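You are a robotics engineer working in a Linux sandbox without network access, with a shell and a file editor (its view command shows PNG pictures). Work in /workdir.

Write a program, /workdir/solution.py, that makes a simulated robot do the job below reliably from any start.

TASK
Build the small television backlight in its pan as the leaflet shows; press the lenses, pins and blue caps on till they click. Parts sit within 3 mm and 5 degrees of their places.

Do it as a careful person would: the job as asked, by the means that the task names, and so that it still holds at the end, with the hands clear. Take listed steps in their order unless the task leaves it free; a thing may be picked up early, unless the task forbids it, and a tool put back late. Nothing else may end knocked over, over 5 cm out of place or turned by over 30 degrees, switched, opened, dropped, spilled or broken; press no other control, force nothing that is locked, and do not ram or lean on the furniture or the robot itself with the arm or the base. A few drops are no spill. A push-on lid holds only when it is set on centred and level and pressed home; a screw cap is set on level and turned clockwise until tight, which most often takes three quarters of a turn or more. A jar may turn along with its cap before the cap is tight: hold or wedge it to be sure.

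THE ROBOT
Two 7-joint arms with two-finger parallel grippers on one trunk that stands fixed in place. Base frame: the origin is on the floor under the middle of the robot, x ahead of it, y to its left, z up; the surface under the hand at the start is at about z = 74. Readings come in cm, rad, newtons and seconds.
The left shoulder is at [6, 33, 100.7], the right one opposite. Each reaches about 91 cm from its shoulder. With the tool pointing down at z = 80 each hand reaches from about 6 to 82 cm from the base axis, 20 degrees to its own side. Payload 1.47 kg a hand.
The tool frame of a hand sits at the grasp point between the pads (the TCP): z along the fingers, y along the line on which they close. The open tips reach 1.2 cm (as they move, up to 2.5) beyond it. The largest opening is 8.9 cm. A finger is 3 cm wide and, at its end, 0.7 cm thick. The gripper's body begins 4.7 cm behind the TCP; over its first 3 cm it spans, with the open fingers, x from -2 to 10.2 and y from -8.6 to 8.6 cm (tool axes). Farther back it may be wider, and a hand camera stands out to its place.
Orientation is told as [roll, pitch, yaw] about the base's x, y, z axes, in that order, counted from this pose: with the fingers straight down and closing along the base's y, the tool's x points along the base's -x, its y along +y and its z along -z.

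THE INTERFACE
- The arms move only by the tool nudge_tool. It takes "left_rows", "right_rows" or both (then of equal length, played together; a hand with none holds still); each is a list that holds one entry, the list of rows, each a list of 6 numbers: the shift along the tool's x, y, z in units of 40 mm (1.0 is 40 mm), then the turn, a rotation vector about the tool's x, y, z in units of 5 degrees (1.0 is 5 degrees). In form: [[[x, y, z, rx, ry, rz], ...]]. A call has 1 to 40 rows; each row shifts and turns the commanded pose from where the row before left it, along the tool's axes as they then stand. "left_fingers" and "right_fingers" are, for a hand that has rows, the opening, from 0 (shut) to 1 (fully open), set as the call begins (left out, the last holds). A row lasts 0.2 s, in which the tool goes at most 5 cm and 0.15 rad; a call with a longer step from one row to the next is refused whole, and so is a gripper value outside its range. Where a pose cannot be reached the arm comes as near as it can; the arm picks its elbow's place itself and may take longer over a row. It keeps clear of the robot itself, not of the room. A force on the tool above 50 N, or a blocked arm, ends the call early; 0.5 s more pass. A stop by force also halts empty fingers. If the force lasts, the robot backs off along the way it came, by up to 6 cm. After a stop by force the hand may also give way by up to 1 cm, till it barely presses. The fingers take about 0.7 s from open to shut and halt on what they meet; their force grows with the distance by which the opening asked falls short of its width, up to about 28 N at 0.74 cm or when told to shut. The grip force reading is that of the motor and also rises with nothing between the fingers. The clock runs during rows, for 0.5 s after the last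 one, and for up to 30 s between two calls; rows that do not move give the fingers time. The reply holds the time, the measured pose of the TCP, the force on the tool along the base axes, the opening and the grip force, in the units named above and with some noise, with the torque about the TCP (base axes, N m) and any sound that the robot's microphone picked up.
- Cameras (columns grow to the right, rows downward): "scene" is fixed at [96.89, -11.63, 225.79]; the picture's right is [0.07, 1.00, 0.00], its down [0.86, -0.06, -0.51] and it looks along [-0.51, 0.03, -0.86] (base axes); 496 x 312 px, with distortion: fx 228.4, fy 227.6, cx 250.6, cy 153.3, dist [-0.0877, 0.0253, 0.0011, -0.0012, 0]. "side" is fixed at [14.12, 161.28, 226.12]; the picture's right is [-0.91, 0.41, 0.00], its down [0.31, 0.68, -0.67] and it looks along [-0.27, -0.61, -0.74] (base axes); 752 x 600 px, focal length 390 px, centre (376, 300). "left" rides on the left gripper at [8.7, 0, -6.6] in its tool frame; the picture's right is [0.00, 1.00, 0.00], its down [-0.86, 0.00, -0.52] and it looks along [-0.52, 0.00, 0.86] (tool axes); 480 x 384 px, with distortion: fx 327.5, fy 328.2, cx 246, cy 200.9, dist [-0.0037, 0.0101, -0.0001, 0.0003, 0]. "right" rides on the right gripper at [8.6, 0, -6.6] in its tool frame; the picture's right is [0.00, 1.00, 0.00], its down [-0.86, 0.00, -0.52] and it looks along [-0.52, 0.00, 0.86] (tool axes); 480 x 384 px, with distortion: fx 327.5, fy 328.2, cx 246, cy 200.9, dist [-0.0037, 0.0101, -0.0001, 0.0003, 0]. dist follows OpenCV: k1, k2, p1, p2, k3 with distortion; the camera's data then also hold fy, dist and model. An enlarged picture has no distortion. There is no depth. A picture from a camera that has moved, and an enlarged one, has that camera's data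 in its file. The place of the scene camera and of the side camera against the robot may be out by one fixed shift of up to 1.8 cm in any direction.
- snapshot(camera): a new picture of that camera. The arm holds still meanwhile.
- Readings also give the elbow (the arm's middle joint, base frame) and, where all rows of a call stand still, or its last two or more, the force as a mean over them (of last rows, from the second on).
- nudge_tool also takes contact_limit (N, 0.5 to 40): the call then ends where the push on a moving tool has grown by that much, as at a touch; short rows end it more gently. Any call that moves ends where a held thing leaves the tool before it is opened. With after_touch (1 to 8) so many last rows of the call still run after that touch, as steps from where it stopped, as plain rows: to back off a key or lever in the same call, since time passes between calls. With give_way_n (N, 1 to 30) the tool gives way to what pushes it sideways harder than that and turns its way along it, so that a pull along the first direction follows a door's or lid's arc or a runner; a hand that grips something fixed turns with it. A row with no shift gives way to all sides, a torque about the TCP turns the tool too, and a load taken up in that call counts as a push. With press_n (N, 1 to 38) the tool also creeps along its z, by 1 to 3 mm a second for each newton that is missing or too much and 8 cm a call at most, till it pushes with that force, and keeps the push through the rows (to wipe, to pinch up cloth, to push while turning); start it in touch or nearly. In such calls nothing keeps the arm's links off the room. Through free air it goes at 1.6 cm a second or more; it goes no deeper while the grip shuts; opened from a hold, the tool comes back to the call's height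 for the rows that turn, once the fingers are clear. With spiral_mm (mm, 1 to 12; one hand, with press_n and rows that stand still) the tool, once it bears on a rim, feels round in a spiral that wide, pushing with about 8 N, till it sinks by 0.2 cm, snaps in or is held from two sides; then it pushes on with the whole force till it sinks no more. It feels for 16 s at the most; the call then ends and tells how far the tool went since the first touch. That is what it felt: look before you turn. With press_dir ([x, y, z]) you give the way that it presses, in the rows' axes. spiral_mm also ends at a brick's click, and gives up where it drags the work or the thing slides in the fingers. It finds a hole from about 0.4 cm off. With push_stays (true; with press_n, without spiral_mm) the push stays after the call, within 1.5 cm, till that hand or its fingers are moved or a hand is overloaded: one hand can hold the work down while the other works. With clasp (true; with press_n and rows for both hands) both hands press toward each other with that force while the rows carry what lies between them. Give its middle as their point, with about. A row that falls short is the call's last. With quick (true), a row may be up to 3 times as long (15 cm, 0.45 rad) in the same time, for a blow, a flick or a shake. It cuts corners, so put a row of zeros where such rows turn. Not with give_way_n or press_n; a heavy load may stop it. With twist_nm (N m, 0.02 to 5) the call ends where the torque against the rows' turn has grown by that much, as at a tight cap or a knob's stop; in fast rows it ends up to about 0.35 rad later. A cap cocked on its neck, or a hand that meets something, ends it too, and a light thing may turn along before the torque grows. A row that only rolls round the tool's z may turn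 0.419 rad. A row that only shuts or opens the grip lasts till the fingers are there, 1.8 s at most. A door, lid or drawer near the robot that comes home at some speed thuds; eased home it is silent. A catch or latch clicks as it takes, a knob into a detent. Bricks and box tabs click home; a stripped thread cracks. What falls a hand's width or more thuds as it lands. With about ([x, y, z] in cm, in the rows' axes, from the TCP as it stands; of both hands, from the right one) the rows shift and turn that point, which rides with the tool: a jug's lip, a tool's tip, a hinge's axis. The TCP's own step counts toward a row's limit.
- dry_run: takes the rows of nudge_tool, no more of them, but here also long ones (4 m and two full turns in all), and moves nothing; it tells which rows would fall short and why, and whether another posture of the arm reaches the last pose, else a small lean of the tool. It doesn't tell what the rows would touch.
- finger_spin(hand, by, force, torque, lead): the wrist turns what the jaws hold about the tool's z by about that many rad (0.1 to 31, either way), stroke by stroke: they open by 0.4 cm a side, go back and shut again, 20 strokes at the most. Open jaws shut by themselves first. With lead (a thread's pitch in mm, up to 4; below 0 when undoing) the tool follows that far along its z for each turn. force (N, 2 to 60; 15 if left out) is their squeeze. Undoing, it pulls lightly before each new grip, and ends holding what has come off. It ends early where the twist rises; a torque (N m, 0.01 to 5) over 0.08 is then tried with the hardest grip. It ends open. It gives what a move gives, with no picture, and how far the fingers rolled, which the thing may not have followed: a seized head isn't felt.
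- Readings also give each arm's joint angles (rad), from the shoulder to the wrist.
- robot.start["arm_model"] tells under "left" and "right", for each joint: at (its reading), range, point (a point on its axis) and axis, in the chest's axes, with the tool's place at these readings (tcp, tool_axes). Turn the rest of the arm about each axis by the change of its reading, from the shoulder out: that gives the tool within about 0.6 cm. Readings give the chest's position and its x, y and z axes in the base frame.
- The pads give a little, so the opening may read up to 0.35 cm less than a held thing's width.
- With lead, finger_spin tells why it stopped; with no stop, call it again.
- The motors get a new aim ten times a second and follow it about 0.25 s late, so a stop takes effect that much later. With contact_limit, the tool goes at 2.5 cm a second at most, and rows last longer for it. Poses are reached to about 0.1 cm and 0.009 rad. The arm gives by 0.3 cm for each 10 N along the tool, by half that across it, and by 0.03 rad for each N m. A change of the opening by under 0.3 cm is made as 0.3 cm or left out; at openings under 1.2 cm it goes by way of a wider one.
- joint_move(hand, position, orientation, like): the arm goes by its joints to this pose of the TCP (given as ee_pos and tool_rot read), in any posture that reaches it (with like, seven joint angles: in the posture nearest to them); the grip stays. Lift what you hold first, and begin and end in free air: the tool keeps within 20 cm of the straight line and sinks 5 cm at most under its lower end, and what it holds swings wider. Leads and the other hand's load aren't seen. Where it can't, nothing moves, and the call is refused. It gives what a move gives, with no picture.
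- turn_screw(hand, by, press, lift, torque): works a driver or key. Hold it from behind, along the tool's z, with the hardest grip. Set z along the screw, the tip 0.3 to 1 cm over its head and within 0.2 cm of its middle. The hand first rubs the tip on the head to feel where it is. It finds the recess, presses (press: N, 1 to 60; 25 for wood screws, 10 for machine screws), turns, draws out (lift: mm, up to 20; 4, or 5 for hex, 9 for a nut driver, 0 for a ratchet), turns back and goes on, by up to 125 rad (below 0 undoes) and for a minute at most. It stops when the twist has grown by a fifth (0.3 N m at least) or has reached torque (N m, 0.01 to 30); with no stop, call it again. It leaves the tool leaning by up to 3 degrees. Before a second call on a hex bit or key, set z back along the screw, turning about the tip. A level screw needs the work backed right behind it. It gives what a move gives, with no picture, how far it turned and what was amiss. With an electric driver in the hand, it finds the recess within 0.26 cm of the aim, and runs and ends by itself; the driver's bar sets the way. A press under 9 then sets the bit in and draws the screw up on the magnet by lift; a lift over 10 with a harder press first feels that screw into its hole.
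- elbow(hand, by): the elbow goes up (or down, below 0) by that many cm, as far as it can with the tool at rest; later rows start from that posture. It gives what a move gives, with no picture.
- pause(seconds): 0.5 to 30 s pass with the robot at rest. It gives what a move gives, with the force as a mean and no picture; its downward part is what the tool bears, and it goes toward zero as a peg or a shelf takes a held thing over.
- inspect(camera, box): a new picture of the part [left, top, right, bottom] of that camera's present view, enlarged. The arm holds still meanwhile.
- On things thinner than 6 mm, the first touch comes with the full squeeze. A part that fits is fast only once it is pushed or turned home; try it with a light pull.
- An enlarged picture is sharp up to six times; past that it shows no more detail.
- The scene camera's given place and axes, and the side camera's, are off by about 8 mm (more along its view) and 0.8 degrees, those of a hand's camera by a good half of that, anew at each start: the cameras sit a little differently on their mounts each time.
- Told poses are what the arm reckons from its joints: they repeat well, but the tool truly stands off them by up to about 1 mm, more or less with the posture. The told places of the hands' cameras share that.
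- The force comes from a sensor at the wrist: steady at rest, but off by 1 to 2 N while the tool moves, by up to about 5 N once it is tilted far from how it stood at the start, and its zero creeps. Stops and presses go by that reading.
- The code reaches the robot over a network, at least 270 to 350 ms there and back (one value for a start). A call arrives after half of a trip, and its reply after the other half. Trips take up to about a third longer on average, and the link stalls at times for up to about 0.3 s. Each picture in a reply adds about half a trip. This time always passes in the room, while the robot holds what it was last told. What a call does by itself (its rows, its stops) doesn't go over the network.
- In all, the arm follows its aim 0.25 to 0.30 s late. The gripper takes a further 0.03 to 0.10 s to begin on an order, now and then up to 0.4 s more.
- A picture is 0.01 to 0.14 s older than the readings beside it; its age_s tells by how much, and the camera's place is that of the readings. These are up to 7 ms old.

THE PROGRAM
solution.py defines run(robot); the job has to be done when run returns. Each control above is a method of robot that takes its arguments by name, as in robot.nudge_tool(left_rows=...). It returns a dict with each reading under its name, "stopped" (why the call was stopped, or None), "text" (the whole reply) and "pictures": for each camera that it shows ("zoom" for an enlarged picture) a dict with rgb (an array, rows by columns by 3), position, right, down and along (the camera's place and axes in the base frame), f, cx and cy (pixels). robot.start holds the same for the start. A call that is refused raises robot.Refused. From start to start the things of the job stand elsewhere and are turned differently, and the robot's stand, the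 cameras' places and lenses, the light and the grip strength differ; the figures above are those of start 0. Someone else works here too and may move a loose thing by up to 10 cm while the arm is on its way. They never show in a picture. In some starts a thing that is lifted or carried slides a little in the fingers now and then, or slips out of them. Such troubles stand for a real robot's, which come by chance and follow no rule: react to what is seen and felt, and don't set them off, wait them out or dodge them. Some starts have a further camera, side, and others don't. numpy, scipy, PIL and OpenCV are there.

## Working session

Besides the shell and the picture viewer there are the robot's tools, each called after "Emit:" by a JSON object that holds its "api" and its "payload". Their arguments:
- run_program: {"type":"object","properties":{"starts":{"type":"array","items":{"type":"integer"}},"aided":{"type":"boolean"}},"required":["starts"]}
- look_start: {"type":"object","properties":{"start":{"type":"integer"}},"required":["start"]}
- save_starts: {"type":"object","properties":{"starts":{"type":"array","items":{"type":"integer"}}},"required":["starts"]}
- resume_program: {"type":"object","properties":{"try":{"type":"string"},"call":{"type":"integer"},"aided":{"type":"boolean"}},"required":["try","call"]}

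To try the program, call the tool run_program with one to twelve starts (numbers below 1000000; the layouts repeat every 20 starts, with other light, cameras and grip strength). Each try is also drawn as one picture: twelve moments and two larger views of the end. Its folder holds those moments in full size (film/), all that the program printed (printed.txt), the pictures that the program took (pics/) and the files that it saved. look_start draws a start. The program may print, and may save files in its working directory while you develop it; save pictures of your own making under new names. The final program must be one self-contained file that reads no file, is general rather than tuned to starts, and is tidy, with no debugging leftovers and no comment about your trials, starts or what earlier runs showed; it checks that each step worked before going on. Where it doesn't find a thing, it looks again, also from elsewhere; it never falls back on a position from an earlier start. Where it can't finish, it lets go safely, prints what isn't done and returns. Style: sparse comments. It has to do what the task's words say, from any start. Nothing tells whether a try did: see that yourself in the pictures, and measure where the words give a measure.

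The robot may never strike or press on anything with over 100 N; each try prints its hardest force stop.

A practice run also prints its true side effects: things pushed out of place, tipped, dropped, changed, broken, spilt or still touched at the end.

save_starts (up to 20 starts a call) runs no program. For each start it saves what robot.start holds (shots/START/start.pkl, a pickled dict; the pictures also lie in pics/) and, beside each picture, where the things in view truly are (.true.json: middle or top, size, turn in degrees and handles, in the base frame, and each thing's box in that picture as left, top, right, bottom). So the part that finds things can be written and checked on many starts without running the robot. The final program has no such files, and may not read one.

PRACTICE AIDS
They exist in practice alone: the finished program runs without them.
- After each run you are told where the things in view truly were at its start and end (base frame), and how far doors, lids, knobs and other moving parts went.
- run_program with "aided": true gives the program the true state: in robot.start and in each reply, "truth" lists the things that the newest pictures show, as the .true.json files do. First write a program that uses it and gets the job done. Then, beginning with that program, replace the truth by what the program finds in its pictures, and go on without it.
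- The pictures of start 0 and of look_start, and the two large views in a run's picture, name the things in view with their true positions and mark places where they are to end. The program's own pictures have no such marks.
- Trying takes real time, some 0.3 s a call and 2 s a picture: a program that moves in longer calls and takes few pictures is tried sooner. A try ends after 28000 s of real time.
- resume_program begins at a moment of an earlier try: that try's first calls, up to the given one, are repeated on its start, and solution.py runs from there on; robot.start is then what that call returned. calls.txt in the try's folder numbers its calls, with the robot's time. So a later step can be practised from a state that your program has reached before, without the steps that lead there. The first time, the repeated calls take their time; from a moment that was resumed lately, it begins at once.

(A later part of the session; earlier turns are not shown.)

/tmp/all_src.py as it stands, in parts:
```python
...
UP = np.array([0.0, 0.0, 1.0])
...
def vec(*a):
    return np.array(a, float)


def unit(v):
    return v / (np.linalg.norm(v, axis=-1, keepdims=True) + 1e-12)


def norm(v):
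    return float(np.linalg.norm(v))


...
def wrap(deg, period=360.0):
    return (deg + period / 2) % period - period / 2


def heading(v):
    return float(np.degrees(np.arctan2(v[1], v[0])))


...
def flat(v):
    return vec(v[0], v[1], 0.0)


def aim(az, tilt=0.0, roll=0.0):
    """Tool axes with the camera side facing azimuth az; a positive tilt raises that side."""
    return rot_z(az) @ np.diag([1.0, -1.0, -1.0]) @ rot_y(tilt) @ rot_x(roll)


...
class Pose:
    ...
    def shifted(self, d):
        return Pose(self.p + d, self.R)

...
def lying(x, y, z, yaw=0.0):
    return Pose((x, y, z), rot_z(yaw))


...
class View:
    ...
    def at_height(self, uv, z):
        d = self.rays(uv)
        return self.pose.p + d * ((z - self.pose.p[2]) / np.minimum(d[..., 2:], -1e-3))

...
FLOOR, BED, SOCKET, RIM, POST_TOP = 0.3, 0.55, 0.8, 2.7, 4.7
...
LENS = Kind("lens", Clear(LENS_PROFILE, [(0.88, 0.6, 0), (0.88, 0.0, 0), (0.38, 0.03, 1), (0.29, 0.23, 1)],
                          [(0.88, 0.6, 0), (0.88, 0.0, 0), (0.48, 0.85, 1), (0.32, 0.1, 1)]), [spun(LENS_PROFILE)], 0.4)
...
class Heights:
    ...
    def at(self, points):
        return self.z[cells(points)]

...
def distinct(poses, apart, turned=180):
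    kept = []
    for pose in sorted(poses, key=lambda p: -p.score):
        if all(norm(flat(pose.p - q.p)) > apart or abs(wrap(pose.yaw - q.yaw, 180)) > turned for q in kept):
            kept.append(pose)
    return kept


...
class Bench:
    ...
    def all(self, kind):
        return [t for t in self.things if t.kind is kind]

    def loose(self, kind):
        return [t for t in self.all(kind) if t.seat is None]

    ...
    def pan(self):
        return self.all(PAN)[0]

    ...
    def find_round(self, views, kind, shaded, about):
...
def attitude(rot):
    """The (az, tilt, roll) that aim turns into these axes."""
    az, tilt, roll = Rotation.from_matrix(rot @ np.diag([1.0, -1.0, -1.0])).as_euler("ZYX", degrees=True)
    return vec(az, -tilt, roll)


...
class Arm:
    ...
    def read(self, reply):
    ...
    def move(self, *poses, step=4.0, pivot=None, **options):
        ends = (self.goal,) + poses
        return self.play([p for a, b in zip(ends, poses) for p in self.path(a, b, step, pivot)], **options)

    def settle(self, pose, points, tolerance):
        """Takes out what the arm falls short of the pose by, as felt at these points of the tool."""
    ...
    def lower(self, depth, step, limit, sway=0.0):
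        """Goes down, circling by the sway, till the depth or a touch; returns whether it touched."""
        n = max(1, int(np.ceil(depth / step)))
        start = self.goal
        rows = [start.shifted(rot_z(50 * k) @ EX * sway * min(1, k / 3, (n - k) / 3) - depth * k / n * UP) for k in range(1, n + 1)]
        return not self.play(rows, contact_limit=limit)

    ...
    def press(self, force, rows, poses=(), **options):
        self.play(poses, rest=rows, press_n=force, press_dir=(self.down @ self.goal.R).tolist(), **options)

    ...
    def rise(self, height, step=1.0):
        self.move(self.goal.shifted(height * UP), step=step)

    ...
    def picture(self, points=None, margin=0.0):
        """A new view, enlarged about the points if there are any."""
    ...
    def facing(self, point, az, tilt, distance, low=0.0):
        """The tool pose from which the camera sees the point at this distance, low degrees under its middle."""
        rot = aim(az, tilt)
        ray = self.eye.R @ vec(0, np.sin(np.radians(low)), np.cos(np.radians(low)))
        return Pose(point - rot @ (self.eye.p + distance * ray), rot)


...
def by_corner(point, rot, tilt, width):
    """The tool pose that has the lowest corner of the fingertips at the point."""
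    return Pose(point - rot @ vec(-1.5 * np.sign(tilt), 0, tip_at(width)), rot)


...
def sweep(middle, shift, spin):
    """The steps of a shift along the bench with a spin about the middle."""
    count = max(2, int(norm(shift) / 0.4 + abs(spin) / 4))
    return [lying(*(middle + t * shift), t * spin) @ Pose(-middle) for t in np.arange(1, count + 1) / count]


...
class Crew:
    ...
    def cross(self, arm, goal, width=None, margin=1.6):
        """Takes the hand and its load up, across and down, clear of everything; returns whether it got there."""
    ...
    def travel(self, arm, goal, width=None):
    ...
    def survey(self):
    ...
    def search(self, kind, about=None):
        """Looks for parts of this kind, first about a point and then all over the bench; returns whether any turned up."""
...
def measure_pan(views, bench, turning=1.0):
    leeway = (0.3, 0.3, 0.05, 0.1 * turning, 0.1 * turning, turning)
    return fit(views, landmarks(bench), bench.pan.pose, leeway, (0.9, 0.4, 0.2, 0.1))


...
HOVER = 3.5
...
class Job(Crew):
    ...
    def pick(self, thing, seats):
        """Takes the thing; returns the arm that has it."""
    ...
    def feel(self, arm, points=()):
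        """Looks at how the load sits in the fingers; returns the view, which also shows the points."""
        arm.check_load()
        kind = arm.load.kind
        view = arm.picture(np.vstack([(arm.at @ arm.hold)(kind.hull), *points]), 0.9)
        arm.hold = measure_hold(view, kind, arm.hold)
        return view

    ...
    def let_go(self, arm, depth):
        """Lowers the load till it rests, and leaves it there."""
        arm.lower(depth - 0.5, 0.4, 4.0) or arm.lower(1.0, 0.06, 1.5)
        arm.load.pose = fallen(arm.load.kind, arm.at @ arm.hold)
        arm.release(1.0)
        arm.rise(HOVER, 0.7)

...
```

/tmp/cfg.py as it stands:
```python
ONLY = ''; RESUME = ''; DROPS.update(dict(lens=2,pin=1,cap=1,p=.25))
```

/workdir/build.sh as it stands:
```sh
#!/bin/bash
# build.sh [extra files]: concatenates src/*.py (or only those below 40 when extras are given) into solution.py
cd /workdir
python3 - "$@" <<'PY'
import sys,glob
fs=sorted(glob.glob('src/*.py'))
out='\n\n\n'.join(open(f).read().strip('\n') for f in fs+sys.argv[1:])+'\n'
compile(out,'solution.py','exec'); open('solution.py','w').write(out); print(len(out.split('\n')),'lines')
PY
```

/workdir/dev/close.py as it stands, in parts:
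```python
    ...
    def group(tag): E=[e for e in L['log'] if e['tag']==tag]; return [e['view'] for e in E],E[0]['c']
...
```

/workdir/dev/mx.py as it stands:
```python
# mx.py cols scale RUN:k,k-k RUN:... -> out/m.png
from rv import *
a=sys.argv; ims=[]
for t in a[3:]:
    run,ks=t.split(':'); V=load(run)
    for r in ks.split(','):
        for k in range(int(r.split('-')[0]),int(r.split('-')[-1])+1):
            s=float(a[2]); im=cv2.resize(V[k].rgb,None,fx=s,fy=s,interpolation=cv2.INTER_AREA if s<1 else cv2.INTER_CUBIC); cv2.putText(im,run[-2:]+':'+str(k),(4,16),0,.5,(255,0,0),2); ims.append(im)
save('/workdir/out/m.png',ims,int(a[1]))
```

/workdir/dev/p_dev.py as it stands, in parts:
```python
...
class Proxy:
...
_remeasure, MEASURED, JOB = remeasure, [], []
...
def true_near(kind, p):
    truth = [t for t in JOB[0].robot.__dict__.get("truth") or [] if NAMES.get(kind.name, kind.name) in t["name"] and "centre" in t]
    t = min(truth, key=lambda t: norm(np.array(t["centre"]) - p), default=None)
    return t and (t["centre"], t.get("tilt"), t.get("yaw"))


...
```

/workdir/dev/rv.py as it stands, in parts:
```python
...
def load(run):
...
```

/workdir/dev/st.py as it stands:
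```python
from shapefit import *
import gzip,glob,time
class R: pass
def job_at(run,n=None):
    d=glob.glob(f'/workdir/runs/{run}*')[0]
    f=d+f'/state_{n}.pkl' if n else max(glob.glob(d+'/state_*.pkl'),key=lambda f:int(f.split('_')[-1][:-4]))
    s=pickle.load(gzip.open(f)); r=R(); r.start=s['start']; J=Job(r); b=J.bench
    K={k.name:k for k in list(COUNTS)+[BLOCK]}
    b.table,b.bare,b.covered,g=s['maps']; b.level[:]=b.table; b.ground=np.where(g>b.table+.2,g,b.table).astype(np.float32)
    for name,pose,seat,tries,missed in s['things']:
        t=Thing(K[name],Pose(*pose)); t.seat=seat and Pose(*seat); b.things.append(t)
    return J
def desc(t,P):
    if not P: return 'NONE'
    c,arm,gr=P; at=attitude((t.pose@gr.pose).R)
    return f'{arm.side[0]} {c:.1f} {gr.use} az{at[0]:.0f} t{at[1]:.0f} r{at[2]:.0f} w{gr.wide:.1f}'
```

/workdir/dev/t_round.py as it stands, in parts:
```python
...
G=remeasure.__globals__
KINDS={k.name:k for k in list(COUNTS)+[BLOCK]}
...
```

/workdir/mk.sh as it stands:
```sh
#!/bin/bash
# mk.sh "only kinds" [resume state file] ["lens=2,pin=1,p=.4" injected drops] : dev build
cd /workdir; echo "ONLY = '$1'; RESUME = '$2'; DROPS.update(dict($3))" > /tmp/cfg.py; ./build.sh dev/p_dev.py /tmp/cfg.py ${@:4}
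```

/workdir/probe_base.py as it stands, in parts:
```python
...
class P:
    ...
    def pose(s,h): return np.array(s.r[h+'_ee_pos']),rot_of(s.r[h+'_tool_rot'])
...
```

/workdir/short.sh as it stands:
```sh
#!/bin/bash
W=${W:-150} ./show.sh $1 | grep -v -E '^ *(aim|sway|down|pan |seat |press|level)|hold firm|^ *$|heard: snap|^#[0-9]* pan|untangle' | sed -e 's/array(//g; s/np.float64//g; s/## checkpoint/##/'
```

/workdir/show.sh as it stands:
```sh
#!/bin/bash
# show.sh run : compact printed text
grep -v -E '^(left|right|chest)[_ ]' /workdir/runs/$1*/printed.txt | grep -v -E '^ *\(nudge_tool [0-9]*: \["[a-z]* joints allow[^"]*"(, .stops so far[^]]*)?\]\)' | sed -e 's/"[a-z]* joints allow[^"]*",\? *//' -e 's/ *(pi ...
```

```bash
cd /workdir/dev && cat > t_score.py <<'EOF'
import pickle,numpy as np
R=pickle.load(open('/tmp/feat.pkl','rb'))
def base(r): return np.sqrt(r['score']*(max(r['ov'],r['score']) if r['pale'] else r['ov']))
def sup(r,k=.7): return sum(f[0].sum() for f in r['F'])/max(sum(len(f[0]) for f in r['F']),k*sum(f[3] for f in r['F']),1)
def sect(r,col=1,n=8,prior=.25,w=2,low=4,per=2*np.pi):
    h=np.concatenate([f[0] for f in r['F']]); a=np.concatenate([f[col] for f in r['F']])
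    b=(a%per/per*n).astype(int)%n
    m=(np.bincount(b,h,n)+prior*w)/(np.bincount(b,minlength=n)+w)
    return np.sort(m)[:low].mean()
def sectv(r,n=8,prior=.25,w=2,low=8,col=1,per=2*np.pi):
    out=[]
    for f in r['F']:
        b=(f[col]%per/per*n).astype(int)%n
        out.append(np.sort((np.bincount(b,f[0],n)+prior*w)/(np.bincount(b,minlength=n)+w))[:low].mean())
    return np.array(out)
def comb(e,r): return np.sqrt(e*(max(r['ov'],e) if r['pale'] else r['ov']))
S={'base':base,'sup':lambda r:comb(sup(r),r),'suponly':sup,'sect':lambda r:comb(sect(r),r),'ori':lambda r:comb(sect(r,2,6,per=np.pi,low=3),r),'orionly':lambda r:sect(r,2,6,per=np.pi,low=3),
 'orimean':lambda r:comb(sect(r,2,6,per=np.pi,low=6),r),'sectv':lambda r:comb(sectv(r).mean(),r),'oriv':lambda r:comb(sectv(r,6,low=4,col=2,per=np.pi).mean(),r),
 'both':lambda r:comb(np.sqrt(sup(r)*sect(r,2,6,per=np.pi,low=3)),r),'both+ov':lambda r:(sup(r)*sect(r,2,6,per=np.pi,low=3)*(r['ov']+.3)/1.3)**(1/3)}
import sys
for n,f in S.items():
    ok,bad,neg=[],[],[]
    for s,res in R:
        b=max(res,key=f); (neg if not s['pos'] else ok if b['good'] else bad).append((round(float(f(b)),2),s['run'][-2:],s['ks'][0],round(b['lean']),s['t'][1],any(r['good'] for r in res),bool(b['near'])))
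    print(n,'ok',len(ok),[o[0] for o in sorted(ok)[:9]],'\n   bad',[o[0] for o in sorted(bad)[::-1]],'neg',[o[0] for o in sorted(neg)[::-1][:8]])
    if n in sys.argv: print(sorted(ok)[:8],sorted(bad)[::-1],sorted(neg)[::-1][:6],sep='\n')
EOF
python3 t_score.py both
```

```text
base ok 31 [0.51, 0.53, 0.53, 0.54, 0.6, 0.63, 0.63, 0.63, 0.64] 
   bad [0.98, 0.71, 0.61, 0.57, 0.53, 0.52, 0.47, 0.47] neg [0.75, 0.74, 0.66, 0.63, 0.63, 0.56, 0.55, 0.51]
sup ok 31 [0.47, 0.48, 0.52, 0.53, 0.54, 0.6, 0.63, 0.63, 0.64] 
   bad [0.57, 0.53, 0.5, 0.47, 0.47, 0.46, 0.21, 0.04] neg [0.75, 0.66, 0.64, 0.56, 0.55, 0.5, 0.5, 0.47]
suponly ok 31 [0.38, 0.46, 0.48, 0.49, 0.52, 0.53, 0.56, 0.58, 0.59] 
   bad [0.57, 0.53, 0.5, 0.47, 0.47, 0.3, 0.21, 0.03] neg [0.78, 0.75, 0.66, 0.63, 0.59, 0.55, 0.5, 0.47]
sect ok 30 [0.39, 0.44, 0.44, 0.46, 0.48, 0.51, 0.54, 0.55, 0.56] 
   bad [0.72, 0.67, 0.43, 0.33, 0.31, 0.31, 0.28, 0.25, 0.25] neg [0.49, 0.48, 0.41, 0.39, 0.36, 0.35, 0.35, 0.34]
ori ok 31 [0.44, 0.45, 0.46, 0.47, 0.51, 0.53, 0.55, 0.56, 0.58] 
   bad [0.67, 0.48, 0.45, 0.41, 0.36, 0.34, 0.25, 0.25] neg [0.49, 0.43, 0.39, 0.39, 0.38, 0.37, 0.31, 0.31]
orionly ok 32 [0.36, 0.43, 0.43, 0.45, 0.47, 0.51, 0.53, 0.54, 0.54] 
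   bad [0.48, 0.45, 0.36, 0.28, 0.25, 0.25, 0.24] neg [0.33, 0.33, 0.31, 0.3, 0.27, 0.27, 0.26, 0.25]
orimean ok 31 [0.5, 0.51, 0.51, 0.54, 0.56, 0.58, 0.6, 0.62, 0.63] 
   bad [0.7, 0.57, 0.52, 0.5, 0.47, 0.41, 0.36, 0.32] neg [0.62, 0.53, 0.5, 0.49, 0.47, 0.45, 0.43, 0.42]
sectv ok 31 [0.46, 0.47, 0.48, 0.48, 0.51, 0.53, 0.56, 0.57, 0.59] 
   bad [0.64, 0.5, 0.48, 0.45, 0.41, 0.38, 0.33, 0.27] neg [0.58, 0.56, 0.54, 0.54, 0.49, 0.45, 0.44, 0.44]
oriv ok 32 [0.41, 0.43, 0.44, 0.46, 0.47, 0.5, 0.54, 0.57, 0.57] 
   bad [0.49, 0.44, 0.44, 0.35, 0.34, 0.25, 0.25] neg [0.51, 0.42, 0.41, 0.41, 0.39, 0.37, 0.36, 0.33]
both ok 31 [0.46, 0.49, 0.49, 0.51, 0.51, 0.53, 0.54, 0.57, 0.6] 
   bad [0.68, 0.51, 0.51, 0.44, 0.41, 0.35, 0.18, 0.07] neg [0.54, 0.43, 0.41, 0.41, 0.41, 0.38, 0.34, 0.33]
[(0.46, '83', 141, 1, 0, True, True), (0.49, '21', 77, 143, 144, True, True), (0.49, '89', 162, 160, 160, True, True), (0.51, '25', 77, 2, 0, True, True), (0.51, '65', 126, 1, 2, True, True), (0.53, '73', 66, 170, 170, True, True), (0.54, '88', 75, 92, 90, True, True), (0.57, '90', 67, 180, 180, True, True)]
[(0.68, '88', 83, 2, 180, True, True), (0.51, '83', 108, 17, 0, True, True), (0.51, '65', 82, 95, 77, True, True), (0.44, '88', 85, 94, 180, False, True), (0.41, '65', 94, 91, 77, True, True), (0.35, '88', 92, 60, 90, False, True), (0.18, '82', 67, 87, 180, False, False), (0.07, '71', 63, 91, 0, True, False)]
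[(0.54, '89', 172, 91, 0, False, False), (0.43, '21', 73, 86, 0, False, False), (0.41, '71', 97, 83, 0, False, False), (0.41, '63', 131, 73, 0, False, False), (0.41, '63', 112, 73, 0, False, False), (0.38, '63', 124, 90, 0, False, False)]
both+ov ok 32 [0.45, 0.45, 0.48, 0.51, 0.51, 0.53, 0.55, 0.55, 0.59] 
   bad [0.49, 0.49, 0.4, 0.38, 0.37, 0.19, 0.11] neg [0.53, 0.43, 0.43, 0.42, 0.42, 0.38, 0.32, 0.3]
```

```bash
cd /workdir/dev && cat > t_search.py <<'EOF'
# offline nearby search for lost round parts
from t_round import *
from st import job_at
import re,gzip
def searches(pattern,kind):
    out=[]
    for d in sorted(glob.glob('/workdir/runs/'+pattern)):
        try: M=pickle.load(open(d+'/measured.pkl','rb'))
        except Exception: continue
        L=open(d+'/printed.txt').read().split('\n')
        for i,l in enumerate(L):
            if l.startswith(kind+': it slipped'):
                j=next((j for j in range(i,len(L)) if 'search '+kind in L[j]),None)
                c=j and next((int(x.split()[2]) for x in L[j:] if x.startswith('## checkpoint')),None)
                if not c: continue
                ks=[int(re.search(r'pic (\d+)',x).group(1)) for x in L[i:j] if '(pic ' in x][:3]
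                s=pickle.load(gzip.open(d+f'/state_{c}.pkl')); V=load(d.split('/')[-1])
                about=np.mean([V[k].at_height(V[k].c,74) for k in ks],0)+vec(1,0,4)
                last=max(n for n,t in enumerate(s['things']) if t[0]==kind) if '[]' not in L[j] else None
                known=[Pose(*t[1]).p for n,t in enumerate(s['things']) if t[0]==kind and n!=last]
                cand=[m[4] for m in M if m[0]==kind and m[4] and m[1][0]>ks[0] and all(norm(flat(np.array(m[4][0])-p))>1.2 for p in known)
                      and not any(n==kind and norm(flat(p[0]-m[4][0]))<.6 for n,p in m[5]) and norm(flat(np.array(m[4][0])-about))<13]
                if d.endswith('027_start63') and ks[0]==99: cand=[([68.8,13.2,74.8],30,0)]
                if cand: out.append(dict(run=d.split('/')[-1],ks=ks,c=c,last=last,about=about,t=cand[0]))
    return out
def one(s):
    G['print']=lambda *a,**k:None
    J=job_at(s['run'],s['c']); b=J.bench; V=load(s['run']); K=KINDS[kind]
    if s['last'] is not None: b.things.pop(s['last'])
    views=[V[k] for k in s['ks']]; t0=time.time()
    F=sorted(b.candidates(views,K,s['about']) if hasattr(b,'candidates') else b.find_round(views,K,True,s['about'])+b.find_round(views,K,False,s['about']),key=lambda p:-p.score)
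    F=distinct(F,.9)
    e=[norm(flat(p(K.middle)-s['t'][0])) for p in F]; r=next((i for i,x in enumerate(e) if x<1.2),-1)
    return r,'%s %s z%.1f t%d d%.0f rank %d err %.1f | %s %.0fs'%(s['run'][:3]+s['run'][-2:],s['ks'][0],s['t'][0][2],s['t'][1],norm(flat(s['about']-s['t'][0])),r,e[r] if r>=0 else 9,' '.join('%.2f%s'%(p.score,'*'*(i==r)) for i,p in enumerate(F[:6])),time.time()-t0)
if __name__=='__main__':
    kind=sys.argv[1]; S=searches(sys.argv[2] if len(sys.argv)>2 else '02[57]*',kind)
    with mp.Pool(2) as p: R=p.map(one,S,1)
    for r in R: print(r[1])
    print(len(R),[sum(r[0]==k for r in R) for k in (0,1,2,3,-1)])
EOF
export OMP_NUM_THREADS=1 OPENBLAS_NUM_THREADS=1; time python3 t_search.py lens
```

```text
02580 44 z74.4 t180 d6 rank -1 err 9.0 | 0.59 0.52 0.51 0.51 0.51 0.49 20s
02580 55 z74.4 t180 d1 rank 0 err 0.1 | 0.71* 0.61 0.52 0.48 0.47 13s
02580 61 z74.4 t180 d1 rank 0 err 0.1 | 0.82* 0.50 0.49 0.42 19s
02584 61 z74.4 t180 d5 rank -1 err 9.0 | 0.63 0.50 0.49 0.45 0.44 0.42 20s
02584 67 z74.4 t180 d3 rank 0 err 0.2 | 0.82* 0.56 0.48 0.47 0.46 0.46 12s
02584 83 z74.4 t180 d12 rank -1 err 9.0 | 0.65 0.50 0.48 0.47 0.46 0.46 12s
02587 53 z74.4 t180 d10 rank -1 err 9.0 | 0.72 0.66 0.56 0.55 0.49 0.45 9s
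02587 80 z74.4 t180 d5 rank 0 err 0.1 | 0.79* 0.47 0.46 18s
02588 72 z75.3 t90 d2 rank 0 err 0.1 | 0.72* 0.47 0.47 0.45 0.41 24s
02588 80 z74.8 t180 d7 rank 0 err 0.2 | 0.59* 0.46 0.46 0.44 0.42 25s
02590 48 z74.8 t180 d2 rank 0 err 0.1 | 0.53* 26s
02592 38 z74.4 t180 d1 rank 0 err 0.1 | 0.78* 0.75 0.50 0.50 0.48 0.45 16s
02763 88 z74.5 t0 d1 rank 0 err 0.3 | 0.60* 0.54 0.48 0.45 0.45 0.45 22s
02763 99 z74.8 t30 d5 rank 1 err 0.1 | 0.71 0.56* 0.46 13s
02765 46 z75.3 t77 d1 rank 0 err 0.5 | 0.64* 0.49 0.43 27s
02765 57 z74.4 t0 d11 rank -1 err 9.0 | 0.74 0.51 0.50 0.43 0.42 27s
02765 63 z75.2 t0 d7 rank -1 err 9.0 | 0.80 0.52 0.52 0.51 0.49 0.48 14s
02765 69 z75.2 t0 d7 rank 0 err 0.2 | 0.65* 0.49 0.49 0.46 0.44 0.42 20s
02765 131 z74.8 t180 d8 rank 0 err 0.1 | 0.59* 0.59 0.51 0.50 0.48 0.47 30s
02767 56 z74.9 t90 d13 rank 0 err 0.1 | 0.72* 0.51 0.49 0.49 0.46 0.44 20s
02767 80 z74.4 t180 d7 rank 0 err 0.2 | 0.78* 0.60 0.53 0.47 0.46 0.44 13s
02771 50 z74.8 t0 d0 rank 0 err 0.1 | 0.68* 0.48 0.47 0.47 0.46 0.45 22s
02773 53 z74.9 t170 d3 rank 0 err 0.4 | 0.57* 0.47 0.45 26s
02778 81 z75.0 t145 d6 rank 0 err 0.3 | 0.52* 0.49 0.46 0.45 24s
02778 97 z75.2 t0 d0 rank 0 err 0.1 | 0.68* 0.49 0.48 0.46 0.45 0.45 14s
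02782 41 z74.8 t180 d2 rank -1 err 9.0 | 0.56 0.51 0.51 0.50 0.42 20s
02783 94 z74.8 t0 d0 rank 0 err 0.0 | 0.66* 0.52 0.47 0.46 26s
02783 100 z74.8 t0 d0 rank 0 err 0.2 | 0.68* 0.51 0.51 0.50 0.49 0.44 26s
02789 94 z75.3 t90 d4 rank -1 err 9.0 | 0.60 0.45 26s
02789 159 z75.0 t160 d2 rank 0 err 0.1 | 0.56* 0.53 0.45 0.45 0.41 24s
30 [21, 1, 0, 0, 8]
real	5m14.117s
user	10m5.003s
sys	0m0.854s
```

```bash
cd /workdir && ./short.sh 027_start76 | cut -c1-130 | sed -n 2,32p; echo ==== 83; ./short.sh 027_start83 | cut -c1-130 | grep -v -E 'grounded|^ circled|^##|TRUE\?|^ short|round \.(8|9)[0-9]* [01] ' | sed -n 2,80p
```

```text
## 23 t 44 done 0
#11 #12 strip .8 2 [72.3 6.74 74.35] 3.87
 grounded -.22
 pick strip left fit .9 [70.2 7. 77.1] [-7. 29. -.]
 short -.02 False width 1.79 [ . -.4 -.2]
 set down [47.87 16.42 76.5 ] [-90. 32.75 1.99] .00
## 43 t 113 done 0
#14 #15 strip .9 2 [47.89 13.85 73.9 ] .41
 grounded .0
 pick strip right fit 2.4 [47.9 11.7 76.8] [91. 29. .]
 short .17 True width 1.79 [-1.8 -.9 4.8]
 (nudge_tool 63: ['stopped in row 6 (right hand): the held thing left the tool; the commanded pose is now the measured one'])
strip: it slipped out of the fingers
#19 #20 #21 search strip [([68.2, -8.8, 74.6]), (.43))]
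## 70 t 159 done 0
#22 #23 strip .7 2 [68.18 -8.85 74.46] 14.40
 grounded -.11
strip: there is no room for the fingers
## 74 t 168 done 0
#24 #25 strip .94 2 [64.05 7.1 73.97] .85
 grounded .0
strip: there is no room for the fingers
## 78 t 176 done 0
#26 #27 strip .94 2 [ 48.81 -25.3 73.97] .31
 grounded .0
 pick strip right fit 4.3 [ 49. -25.9 76.7] [-68. 15. .]
 short .16 True width 1.76 [-.7 .6 5.3]
#31 seated .79 pan .79 [[.06, .12, -.18], [.06, .12, -.18], [.04, .12, -.03], [.04, .12, -.03]]
## 102 t 221 done 1
#32 #33 strip .7 2 [68.18 -8.82 74.48] 14.42
 grounded -.06
==== 83
#11 #12 strip .89 2 [53.43 -8.97 75.34] 7.67
 TRUE ([53.6, -8.9, 75.6], 7, -109.0)
 pick strip left fit 2.0 [50.9 -7.9 78.8] [-18. 22. -3.]
strip: the fingers didn't close on it
#14 strip .9 0 [ 60.15 -29.36 73.81] 1.79
strip: there is no room for the fingers
#15 #16 strip .93 2 [ 57.79 -36.16 73.92] 1.33
 pick strip right fit 3.3 [ 57.6 -38.3 76.8] [84. 29. .]
 (nudge_tool 63: ['stopped in row 4 (right hand): the held thing left the tool; the commanded pose is now the measured one'])
strip: it slipped out of the fingers
#20 #21 #22 search strip []
#23 #24 #25 #26 #27 #28 #29 #30 #31 #32 search strip [([72.6, -7.9, 75. ]), (.78))]
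#33 #34 strip .67 0 [72.57 -7.96 74.61] 3.90
 back .85 [72.57 -7.96 74.61] 3.90
 pick strip right shift 17.0 [71.3 -9.7 77.6] [53. 29. -.]
 set down [ 68.19 -37.74 77.02] [-75. 33.19 2.95] 179.99
#36 #37 strip .72 0 [ 69.01 -40.05 74.09] 1.02
 back .92 [ 69.01 -40.05 74.09] 1.03
 pick strip right turn 9.3 [ 68. -36.5 76.9] [106. -28. .]
 set down [ 68.99 -42.42 81.06] [-90. 84. -.] 67.92
 (nudge_tool 123: ['right hand out of reach, approached as far as the arm can: row 3 (row 3: the arm is stretched; short by .3 cm 
 fell short [-.98 .46 3.5 ] [ .25 1.53 .07 .45 1.74 -1.46 -1.18]
the right arm keeps its posture
 (nudge_tool 127: ['right hand out of reach, approached as far as the arm can: row 19 (row 19: the arm is stretched; short by 1.1 
strip: the arm can't get there
#39 #40 strip .92 2 [53.49 -9.05 75.46] 6.84
 pick strip left fit 3.0 [54.6 -9.4 78.3] [-18. 22. -1.]
#44 seated .80 pan .90 [[-.01, .1, -.3], [-.01, .09, -.27], [-.03, .09, -.0], [-.03, .09, .03]]
#45 #46 strip .75 0 [ 68.97 -39.96 74.09] 1.14
 back .95 [ 68.97 -39.96 74.09] 1.14
 pick strip right turn 11.1 [ 68. -36.4 76.9] [106. -28. .]
 set down [ 69.03 -42.33 81.16] [-90. 84. -.] 67.81
 (nudge_tool 173: ['right hand out of reach, approached as far as the arm can: row 3 (row 3: the arm is stretched; short by .1 cm 
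 fell short [-.84 .43 3.41] [ .25 1.46 .07 .58 1.74 -1.44 -1.12]
the right arm keeps its posture
 (nudge_tool 177: ['right hand out of reach, approached as far as the arm can: row 19 (row 19: the arm is stretched; short by 1.2 
strip: the arm can't get there
#48 large .76 [ 55.98 -38.06 74.09] .55
 pick frame right fit .2 [ 50.1 -43.4 76.7] [-82. -. .]
 set down [ 48.77 -59.56 76.73] [-75. .11 -. ] .00
#50 #51 strip .91 2 [ 60.16 -29.36 74.01] 1.08
 pick strip right fit 2.2 [ 58.5 -28.1 76.8] [-37. 29. -.]
#55 seated .80 pan .92 [[.03, -.01, -.26], [.03, -.02, -.21], [.0, -.01, -.03], [.0, -.02, .03]]
#56 #57 strip .74 0 [ 68.98 -39.83 74.21] .51
 back .95 [ 68.98 -39.83 74.21] .51
 pick strip right shift 7.6 [ 68.4 -37.8 76.9] [-74. 29. -.]
 set down [ 66.41 -36.71 76.93] [-60. 29.28 .12] 179.99
#59 #60 strip .75 0 [ 67.48 -38.5 74.14] .90
 back .95 [ 67.48 -38.5 74.14] .94
 pick strip right turn 9.5 [ 65.6 -35.4 76.9] [121. -28. .]
 set down [ 66.02 -34.65 81.17] [90. 84. -.] 67.81
#62 #63 strip .92 2 [ 66.24 -33.93 73.86] .82
 pick strip right fit 3.4 [ 66.3 -36.1 76.8] [92. 29. .]
#67 seated .74 pan .91 [[.03, .06, -.31], [.03, .05, -.29], [.0, .05, -.01], [.0, .05, .01]]
 pick lens left fit 2.4 [59.1 29.4 78.4] [ . 15. -.]
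 pick lens left fit 2.8 [59.1 21.3 78.4] [-10. 15. .]
 pick lens right fit 2.4 [54. 21.9 78.3] [51. 15. -.]
 pick lens left fit 3.3 [58.6 25.4 78.4] [-39. 25. .]
 tamp True [-.05 .1 .09]
 pick lens right fit 3.2 [53.7 25.6 78.5] [51. 25. .]
 DEV DROP at [73.29 -9.69 80.11]
lens: it slipped out of the fingers
#94 #95 #96 search lens [([73.3, -9.8, 74.3]), .66)]
 pick lens right fit 3.5 [53.7 29.6 78.5] [51. 25. .]
 DEV DROP at [67.91 .81 79.27]
lens: it slipped out of the fingers
#100 #101 #102 search lens [([67.8, .6, 74.3]), .68)]
#103 #104 round .6 0 .6 [73.35 -9.87 74.67] [73.36 -9.87 74.68]
 pick lens right fit 3.8 [73.4 -9.7 77.4] [81. 25. .]
#108 #109 round .53 17 .52 [67.81 .83 75.24] [67.79 .71 74.72]
 TRUE ([67.9, .8, 74.8], 0, -97.0)
lens: it isn't where it was seen
#110 #111 #112 search lens [([67.8, .6, 74.3]), .58)]
#113 #114 round .54 2 .51 [67.82 .71 74.83] [67.82 .72 74.77]
lens: there is no room for the fingers
 drag lens left [67.85 .3 78. ] [-47.57 20. . ] [71.82 .77 74.77] 0
#115 #116 round .43 80 .2 [71.73 -.32 75.3 ] [71.72 -.17 75.18]
 TRUE ([74.2, -1.5, 75.3], 0, -101.0)
lens: it isn't where it was seen
```

```bash
cd /workdir && python3 - <<'EOF'
import glob,re,collections,numpy as np
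D=collections.defaultdict(list)
for d in sorted(glob.glob('runs/02[2-7]*')):
    kind=None;first=False
    for l in open(d+'/printed.txt'):
        m=re.match(r'\s+pick (\w+) \w+ (\w+)',l)
        if m: kind=m.group(1);use=m.group(2);first=True
        m=re.search(r'hold firm ([\d.]+).*loose ([\d.]+)',l)
        if m and first: D[kind].append((max(float(m.group(1)),float(m.group(2))),d[5:8]+d[-2:],use)); first=False
for k,v in D.items(): v.sort(); print(k,len(v),v[:9],np.percentile([x[0] for x in v],(10,50)))
EOF
```

```text
strip 149 [(0.7, '02590', 'fit'), (0.72, '02584', 'fit'), (0.72, '02588', 'fit'), (0.72, '02763', 'fit'), (0.72, '02796', 'fit'), (0.74, '02596', 'fit'), (0.75, '02276', 'fit'), (0.75, '02580', 'fit'), (0.75, '02584', 'fit')] [0.778 0.9  ]
lens 294 [(0.42, '02765', 'turn'), (0.47, '02432', 'shift'), (0.48, '02580', 'fit'), (0.49, '02580', 'fit'), (0.5, '02580', 'fit'), (0.51, '02580', 'fit'), (0.51, '02580', 'fit'), (0.52, '02580', 'fit'), (0.52, '02587', 'fit')] [0.57 0.66]
reflector 12 [(0.3, '02767', 'fit'), (0.32, '02272', 'fit'), (0.34, '02778', 'fit'), (0.35, '02278', 'fit'), (0.91, '02796', 'fit'), (0.92, '02277', 'fit'), (0.92, '02279', 'fit'), (0.93, '02271', 'fit'), (0.93, '02276', 'fit')] [0.322 0.92 ]
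pin 57 [(0.38, '02271', 'turn'), (0.56, '02778', 'shift'), (0.59, '02275', 'shift'), (0.61, '02275', 'fit'), (0.62, '02275', 'turn'), (0.62, '02279', 'turn'), (0.63, '02277', 'turn'), (0.64, '02767', 'turn'), (0.65, '02276', 'turn')] [0.626 0.72 ]
diffuser 13 [(0.2, '02778', 'fit'), (0.78, '02274', 'fit'), (0.78, '02778', 'fit'), (0.79, '02275', 'fit'), (0.79, '02767', 'fit'), (0.79, '02778', 'fit'), (0.82, '02279', 'fit'), (0.84, '02279', 'fit'), (0.89, '02796', 'fit')] [0.78 0.82]
frame 10 [(0.75, '02275', 'fit'), (0.8, '02277', 'fit'), (0.8, '02583', 'fit'), (0.8, '02767', 'fit'), (0.8, '02783', 'fit'), (0.81, '02279', 'fit'), (0.82, '02274', 'fit'), (0.82, '02778', 'fit'), (0.82, '02796', 'fit')] [0.795 0.805]
cap 35 [(0.68, '02796', 'fit'), (0.69, '02275', 'fit'), (0.7, '02796', 'fit'), (0.71, '02796', 'fit'), (0.73, '02796', 'fit'), (0.74, '02274', 'fit'), (0.75, '02767', 'fit'), (0.77, '02274', 'fit'), (0.77, '02778', 'fit')] [0.718 0.83 ]
```

```bash
cd /workdir && grep -A8 "drag lens" runs/027_start83/printed.txt | cut -c1-260 | head -24; grep -n -A12 -E "^ *(3[0-9][0-9]|4[0-9][0-9])" runs/027_start83/calls.txt | head -0; tail -n +365 runs/027_start83/calls.txt | head -30 | cut -c1-200; cd dev; python3 mx.py 4 0.6 027_start83:111,113,114,118 027_start76:20,22,23,33
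```

```text
   drag lens left [67.85  0.3  78.  ] [-47.57  20.     0.  ] [71.82  0.77 74.77] 0
         (pic 115 call 489)
         (pic 116 call 491)
      round 0.43 80 0.2 [71.73 -0.32 75.3 ] [71.72 -0.17 75.18]
      TRUE ([74.2, -1.5, 75.3], 0, -101.0)
lens: it isn't where it was seen
         (pic 117 call 494)
         (pic 118 call 496)
         (pic 119 call 499)
--
   drag lens left [67.93  0.32 77.9 ] [-47.53  20.     0.  ] [71.9   0.79 74.67] 0
         (pic 122 call 513)
         (pic 123 call 515)
      round 0.43 80 0.21 [71.54 -0.24 74.88] [71.47 -0.17 75.18]
      TRUE ([74.2, -1.5, 75.3], 0, -101.0)
lens: it isn't where it was seen
         (pic 124 call 518)
         (pic 125 call 520)
         (pic 126 call 523)
--
   drag lens left [68.08  0.36 77.95] [-47.51  20.     0.  ] [70.37  0.1  74.72] 0
         (pic 129 call 537)
         (pic 130 call 540)
      round 0.31 91 0.29 [71.05 -0.28 75.04] [71.02 -0.28 75.11]
365 785.0 s nudge_tool
366 786.0 s nudge_tool
367 788.6 s nudge_tool
368 790.5 s nudge_tool
369 792.1 s nudge_tool
370 798.2 s nudge_tool
371 800.1 s nudge_tool
372 801.8 s nudge_tool
373 803.5 s nudge_tool
374 803.8 s inspect
375 805.7 s nudge_tool
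376 807.0 s nudge_tool
377 807.4 s inspect
378 808.0 s snapshot
379 810.0 s nudge_tool
380 811.0 s nudge_tool
381 812.2 s nudge_tool
382 814.8 s nudge_tool
383 816.7 s nudge_tool
384 818.3 s nudge_tool
385 824.4 s nudge_tool
386 826.3 s nudge_tool
387 828.0 s nudge_tool
388 830.6 s nudge_tool
389 833.3 s nudge_tool
390 834.9 s nudge_tool
391 836.4 s nudge_tool
392 837.5 s nudge_tool
393 840.4 s nudge_tool
394 842.3 s nudge_tool
```

View /workdir/out/m.png

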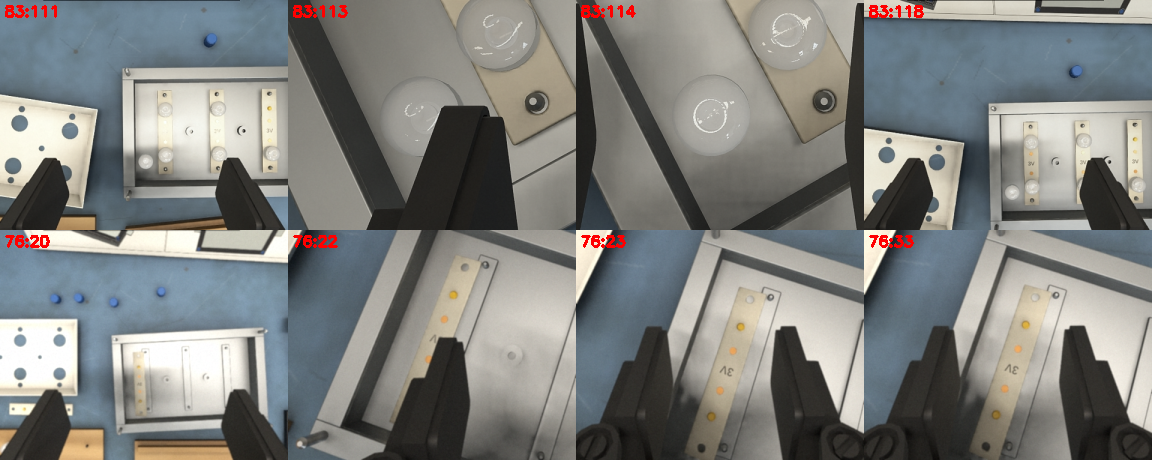

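```bash
cd /workdir && cat > dev/x_drag.py <<'EOF'
def run(robot):
    robot = Proxy(robot)
    job = Job(robot); JOB.append(job)
    job.survey()
    b = job.bench; pan = b.pan.pose
    lens = min(b.loose(LENS), key=lambda t: t.pose.p[1])
    arm = job.pick(lens, [lying(0, 0, BED)])
    job.feel(arm)
    spot = pan((3.2, 2.8, FLOOR))
    az, tilt, _ = attitude(arm.goal.R)
    rot = aim(pan.yaw + 90 if abs(wrap(pan.yaw + 90)) < 90 else pan.yaw - 90, tilt)
    tool = Pose(spot - rot @ arm.hold.p, rot)
    job.travel(arm, tool.shifted(2 * UP))
    job.let_go(arm, 2.0)
    along = unit(flat(rot[:, 0]))

    def where():
        job.cross(arm, arm.facing(pan.p, 0, 31, 22))
        arm.picture()
        t = true_near(LENS, pan.p)
        return np.array(t[0]), t[1]

    p, lean = where()
    for tilt, turned, force, lead in ((20, 0, 4, -.35), (20, 0, 4, -.35), (20, -45, 4, -.35), (20, -45, 4, -.35), (5, 0, 4, 0), (5, 0, 4, 0), (20, 0, 2, 0), (20, 0, 2, 0),
                                      (20, 0, 8, -.35), (20, 0, 8, -.35), (39, 0, 4, -.35), (39, 0, 4, -.35)):
        way = along * (-1 if (p - pan.p) @ along > 0 else 1)
        way = along * (-1 if (p - spot) @ along > 0 else 1) if abs((p - spot) @ along) < 2 else way
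        lens.pose = Pose(p - 0.4 * UP)
        tool = by_corner(p + 0.4 * UP + lead * way, aim(heading(along) + turned, tilt), tilt, 0.0)
        steps = sweep(p, 1.6 * way, 0)
        job.travel(arm, tool.shifted(HOVER * UP), 0.0)
        t1 = arm.lower(HOVER - 0.8, 0.5, 4.0); t2 = t1 or arm.lower(1.4, 0.09, 2.0)
        z0 = arm.at.p - tool.p
        arm.press(force, 4); f0 = arm.force; a = arm.at.p
        arm.press(force, 1, [step @ arm.goal for step in steps]); f1 = arm.force; d = arm.at.p - a
        arm.rise(HOVER, 0.7)
        q, lean = where()
        print("DRAG", tilt, turned, force, lead, "way", round(way @ along), t1, t2, z0, f0, f1, "tool", d, "lens", q - p, lean)
        p = q
    for tilt in (0, 29):
        for gap in (1.6, 1.35, 1.15, 1.0, 0.85):
            side = np.sign(pan.R[:, 0] @ (arm.shoulder - pan.p))
            point = pan((side * (10 - gap - 0.9), 0, 0.6))
            tool = by_corner(point, aim(heading(along), tilt), tilt, 1.8)
            job.travel(arm, tool.shifted(3.0 * UP), 1.8)
            arm.settle(tool.shifted(3.0 * UP), vec(0, 0, 2.5)[None], 0.06)
            t = arm.lower(3.0, 0.12, 2.0)
            print("WALL", tilt, gap, t, (arm.at.p - tool.p) @ pan.R, arm.force @ pan.R, arm.width)
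            arm.move(tool.shifted(3.0 * UP), step=0.6)
    job.cross(arm, arm.facing(pan.p, 0, 31, 26))
    print("pan moved", measure_pan([arm.picture()], b).p - pan.p)
    print(" " * 2600)
EOF
./mk.sh "" "" "" dev/x_drag.py
```

```text
2511 lines
```

Emit:
{"api": "run_program", "payload": {"starts": [1,5], "aided": true}}

```text
start 1: the program ran to its end; ended at 384 s after 184 calls; force stops 2, the hardest at 50 N; side effects: none; picture: runs/028_start1/film.png
truly, at the start (base frame, cm): small backlight pan middle [69.3, -16.1, 76.3], turned 90.0 degrees; short light strip middle [72.3, 14.9, 75.2], turned -35.0 degrees; short light strip middle [61.0, 9.1, 75.5], turned 152.0 degrees; short light strip middle [49.5, -19.4, 75.8], turned -33.0 degrees; small white reflector middle [69.0, 13.1, 74.9], turned 179.0 degrees; small diffuser middle [73.1, -48.8, 76.1], turned -84.0 degrees; black panel frame middle [54.7, -47.7, 74.4], turned -94.0 degrees; round lens middle [48.6, 19.5, 75.8], turned -90.0 degrees; round lens middle [48.6, 15.5, 75.8], turned -90.0 degrees; round lens middle [48.6, 11.5, 75.8], turned -90.0 degrees; round lens middle [53.6, 19.5, 75.8], turned -90.0 degrees; round lens middle [53.6, 15.5, 75.8], turned -90.0 degrees; round lens middle [53.6, 11.5, 75.8], turned -90.0 degrees; support pin middle [59.9, -1.0, 74.5], turned -132.0 degrees; support pin middle [59.3, 21.5, 74.5], turned 159.0 degrees; blue push cap middle [44.1, -6.6, 74.6], turned 28.0 degrees
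truly, at the end (base frame, cm): small backlight pan middle [69.1, -16.1, 76.3], turned 90.0 degrees; short light strip middle [72.3, 14.9, 75.2], turned -35.0 degrees; short light strip middle [61.0, 9.1, 75.5], turned 152.0 degrees; short light strip middle [49.5, -19.4, 75.8], turned -33.0 degrees; small white reflector middle [69.0, 13.1, 74.9], turned 179.0 degrees; small diffuser middle [73.1, -48.8, 76.1], turned -84.0 degrees; black panel frame middle [54.7, -47.7, 74.4], turned -94.0 degrees; round lens middle [53.6, 15.5, 75.8], turned -90.0 degrees; round lens middle [64.0, -12.5, 74.8], turned -151.0 degrees; support pin middle [59.9, -1.0, 74.5], turned -132.0 degrees; blue push cap middle [59.7, -17.1, 74.6], turned 7.0 degrees; white tray middle [59.6, 52.5, 75.2], turned -90.0 degrees; strip rest middle [50.1, -20.4, 74.8], turned -81.0 degrees; leaflet middle [92.1, -2.6, 87.3], turned -95.0 degrees; peg board middle [51.1, 9.5, 74.8], turned -90.0 degrees
truly, parts that move: white spares box inner wall turns from 90 (shut) to 0 (open) degrees: 0 at the start, 0 to 0 on the way, 0 at the end; white spares box left front ear turns from 90 (shut) to 0 (open) degrees: -0 at the start, -0 to -0 on the way, -0 at the end; white spares box front wall turns from 90 (shut) to 0 (open) degrees: -0 at the start, -0 to -0 on the way, -0 at the end; white spares box right front ear turns from 90 (shut) to 0 (open) degrees: -0 at the start, -0 to -0 on the way, -0 at the end

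start 5: the program ran to its end; ended at 416 s after 194 calls; force stops 0; side effects: none; picture: runs/028_start5/film.png
truly, at the start (base frame, cm): small backlight pan middle [71.8, -12.1, 76.3], turned -98.0 degrees; short light strip middle [57.1, -34.1, 74.2], turned -9.0 degrees; short light strip middle [47.5, -32.5, 74.2], turned 179.0 degrees; short light strip middle [70.4, 13.5, 75.4], turned -79.0 degrees; small white reflector middle [73.5, 17.4, 74.9], turned -85.0 degrees; small diffuser middle [74.5, -42.9, 76.1], turned -86.0 degrees; black panel frame middle [55.8, -38.2, 74.4], turned -92.0 degrees; round lens middle [53.6, 24.5, 75.8], turned -90.0 degrees; round lens middle [53.6, 20.5, 75.8], turned -90.0 degrees; round lens middle [53.6, 16.5, 75.8], turned -90.0 degrees; round lens middle [58.6, 24.5, 75.8], turned -90.0 degrees; round lens middle [58.6, 20.5, 75.8], turned -90.0 degrees; round lens middle [58.6, 16.5, 75.8], turned -90.0 degrees; support pin middle [50.0, 2.7, 74.5], turned 83.0 degrees; support pin middle [48.0, 25.0, 74.5], turned -129.0 degrees; blue push cap middle [63.8, 18.0, 74.6], turned 173.0 degrees
truly, at the end (base frame, cm): small backlight pan middle [71.8, -12.1, 76.3], turned -98.0 degrees; short light strip middle [57.1, -34.1, 74.2], turned -9.0 degrees; short light strip middle [47.5, -32.5, 74.2], turned 179.0 degrees; short light strip middle [70.4, 13.5, 75.4], turned -79.0 degrees; small white reflector middle [73.5, 17.4, 74.9], turned -85.0 degrees; small diffuser middle [74.5, -42.9, 76.1], turned -86.0 degrees; black panel frame middle [55.8, -38.2, 74.4], turned -92.0 degrees; round lens middle [68.7, -7.6, 74.8], turned -142.0 degrees; round lens middle [58.6, 16.5, 75.8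], turned -90.0 degrees; blue push cap middle [63.8, 18.0, 74.6], turned 173.0 degrees; blue push cap middle [77.0, 4.6, 74.6], turned 26.0 degrees; strip rest middle [54.3, -11.0, 74.8], turned -90.0 degrees; white tray middle [64.6, 57.5, 75.2], turned -90.0 degrees; leaflet middle [97.1, -12.5, 87.3], turned -85.0 degrees; peg board middle [56.1, 14.5, 74.8], turned -90.0 degrees
truly, parts that move: white spares box inner wall turns from 90 (shut) to 0 (open) degrees: 0 at the start, 0 to 0 on the way, 0 at the end; white spares box wall top turns from 90 (shut) to 0 (open) degrees: -0 at the start, -0 to -0 on the way, -0 at the end; white spares box right front ear turns from 90 (shut) to 0 (open) degrees: -0 at the start, -0 to -0 on the way, -0 at the end
```

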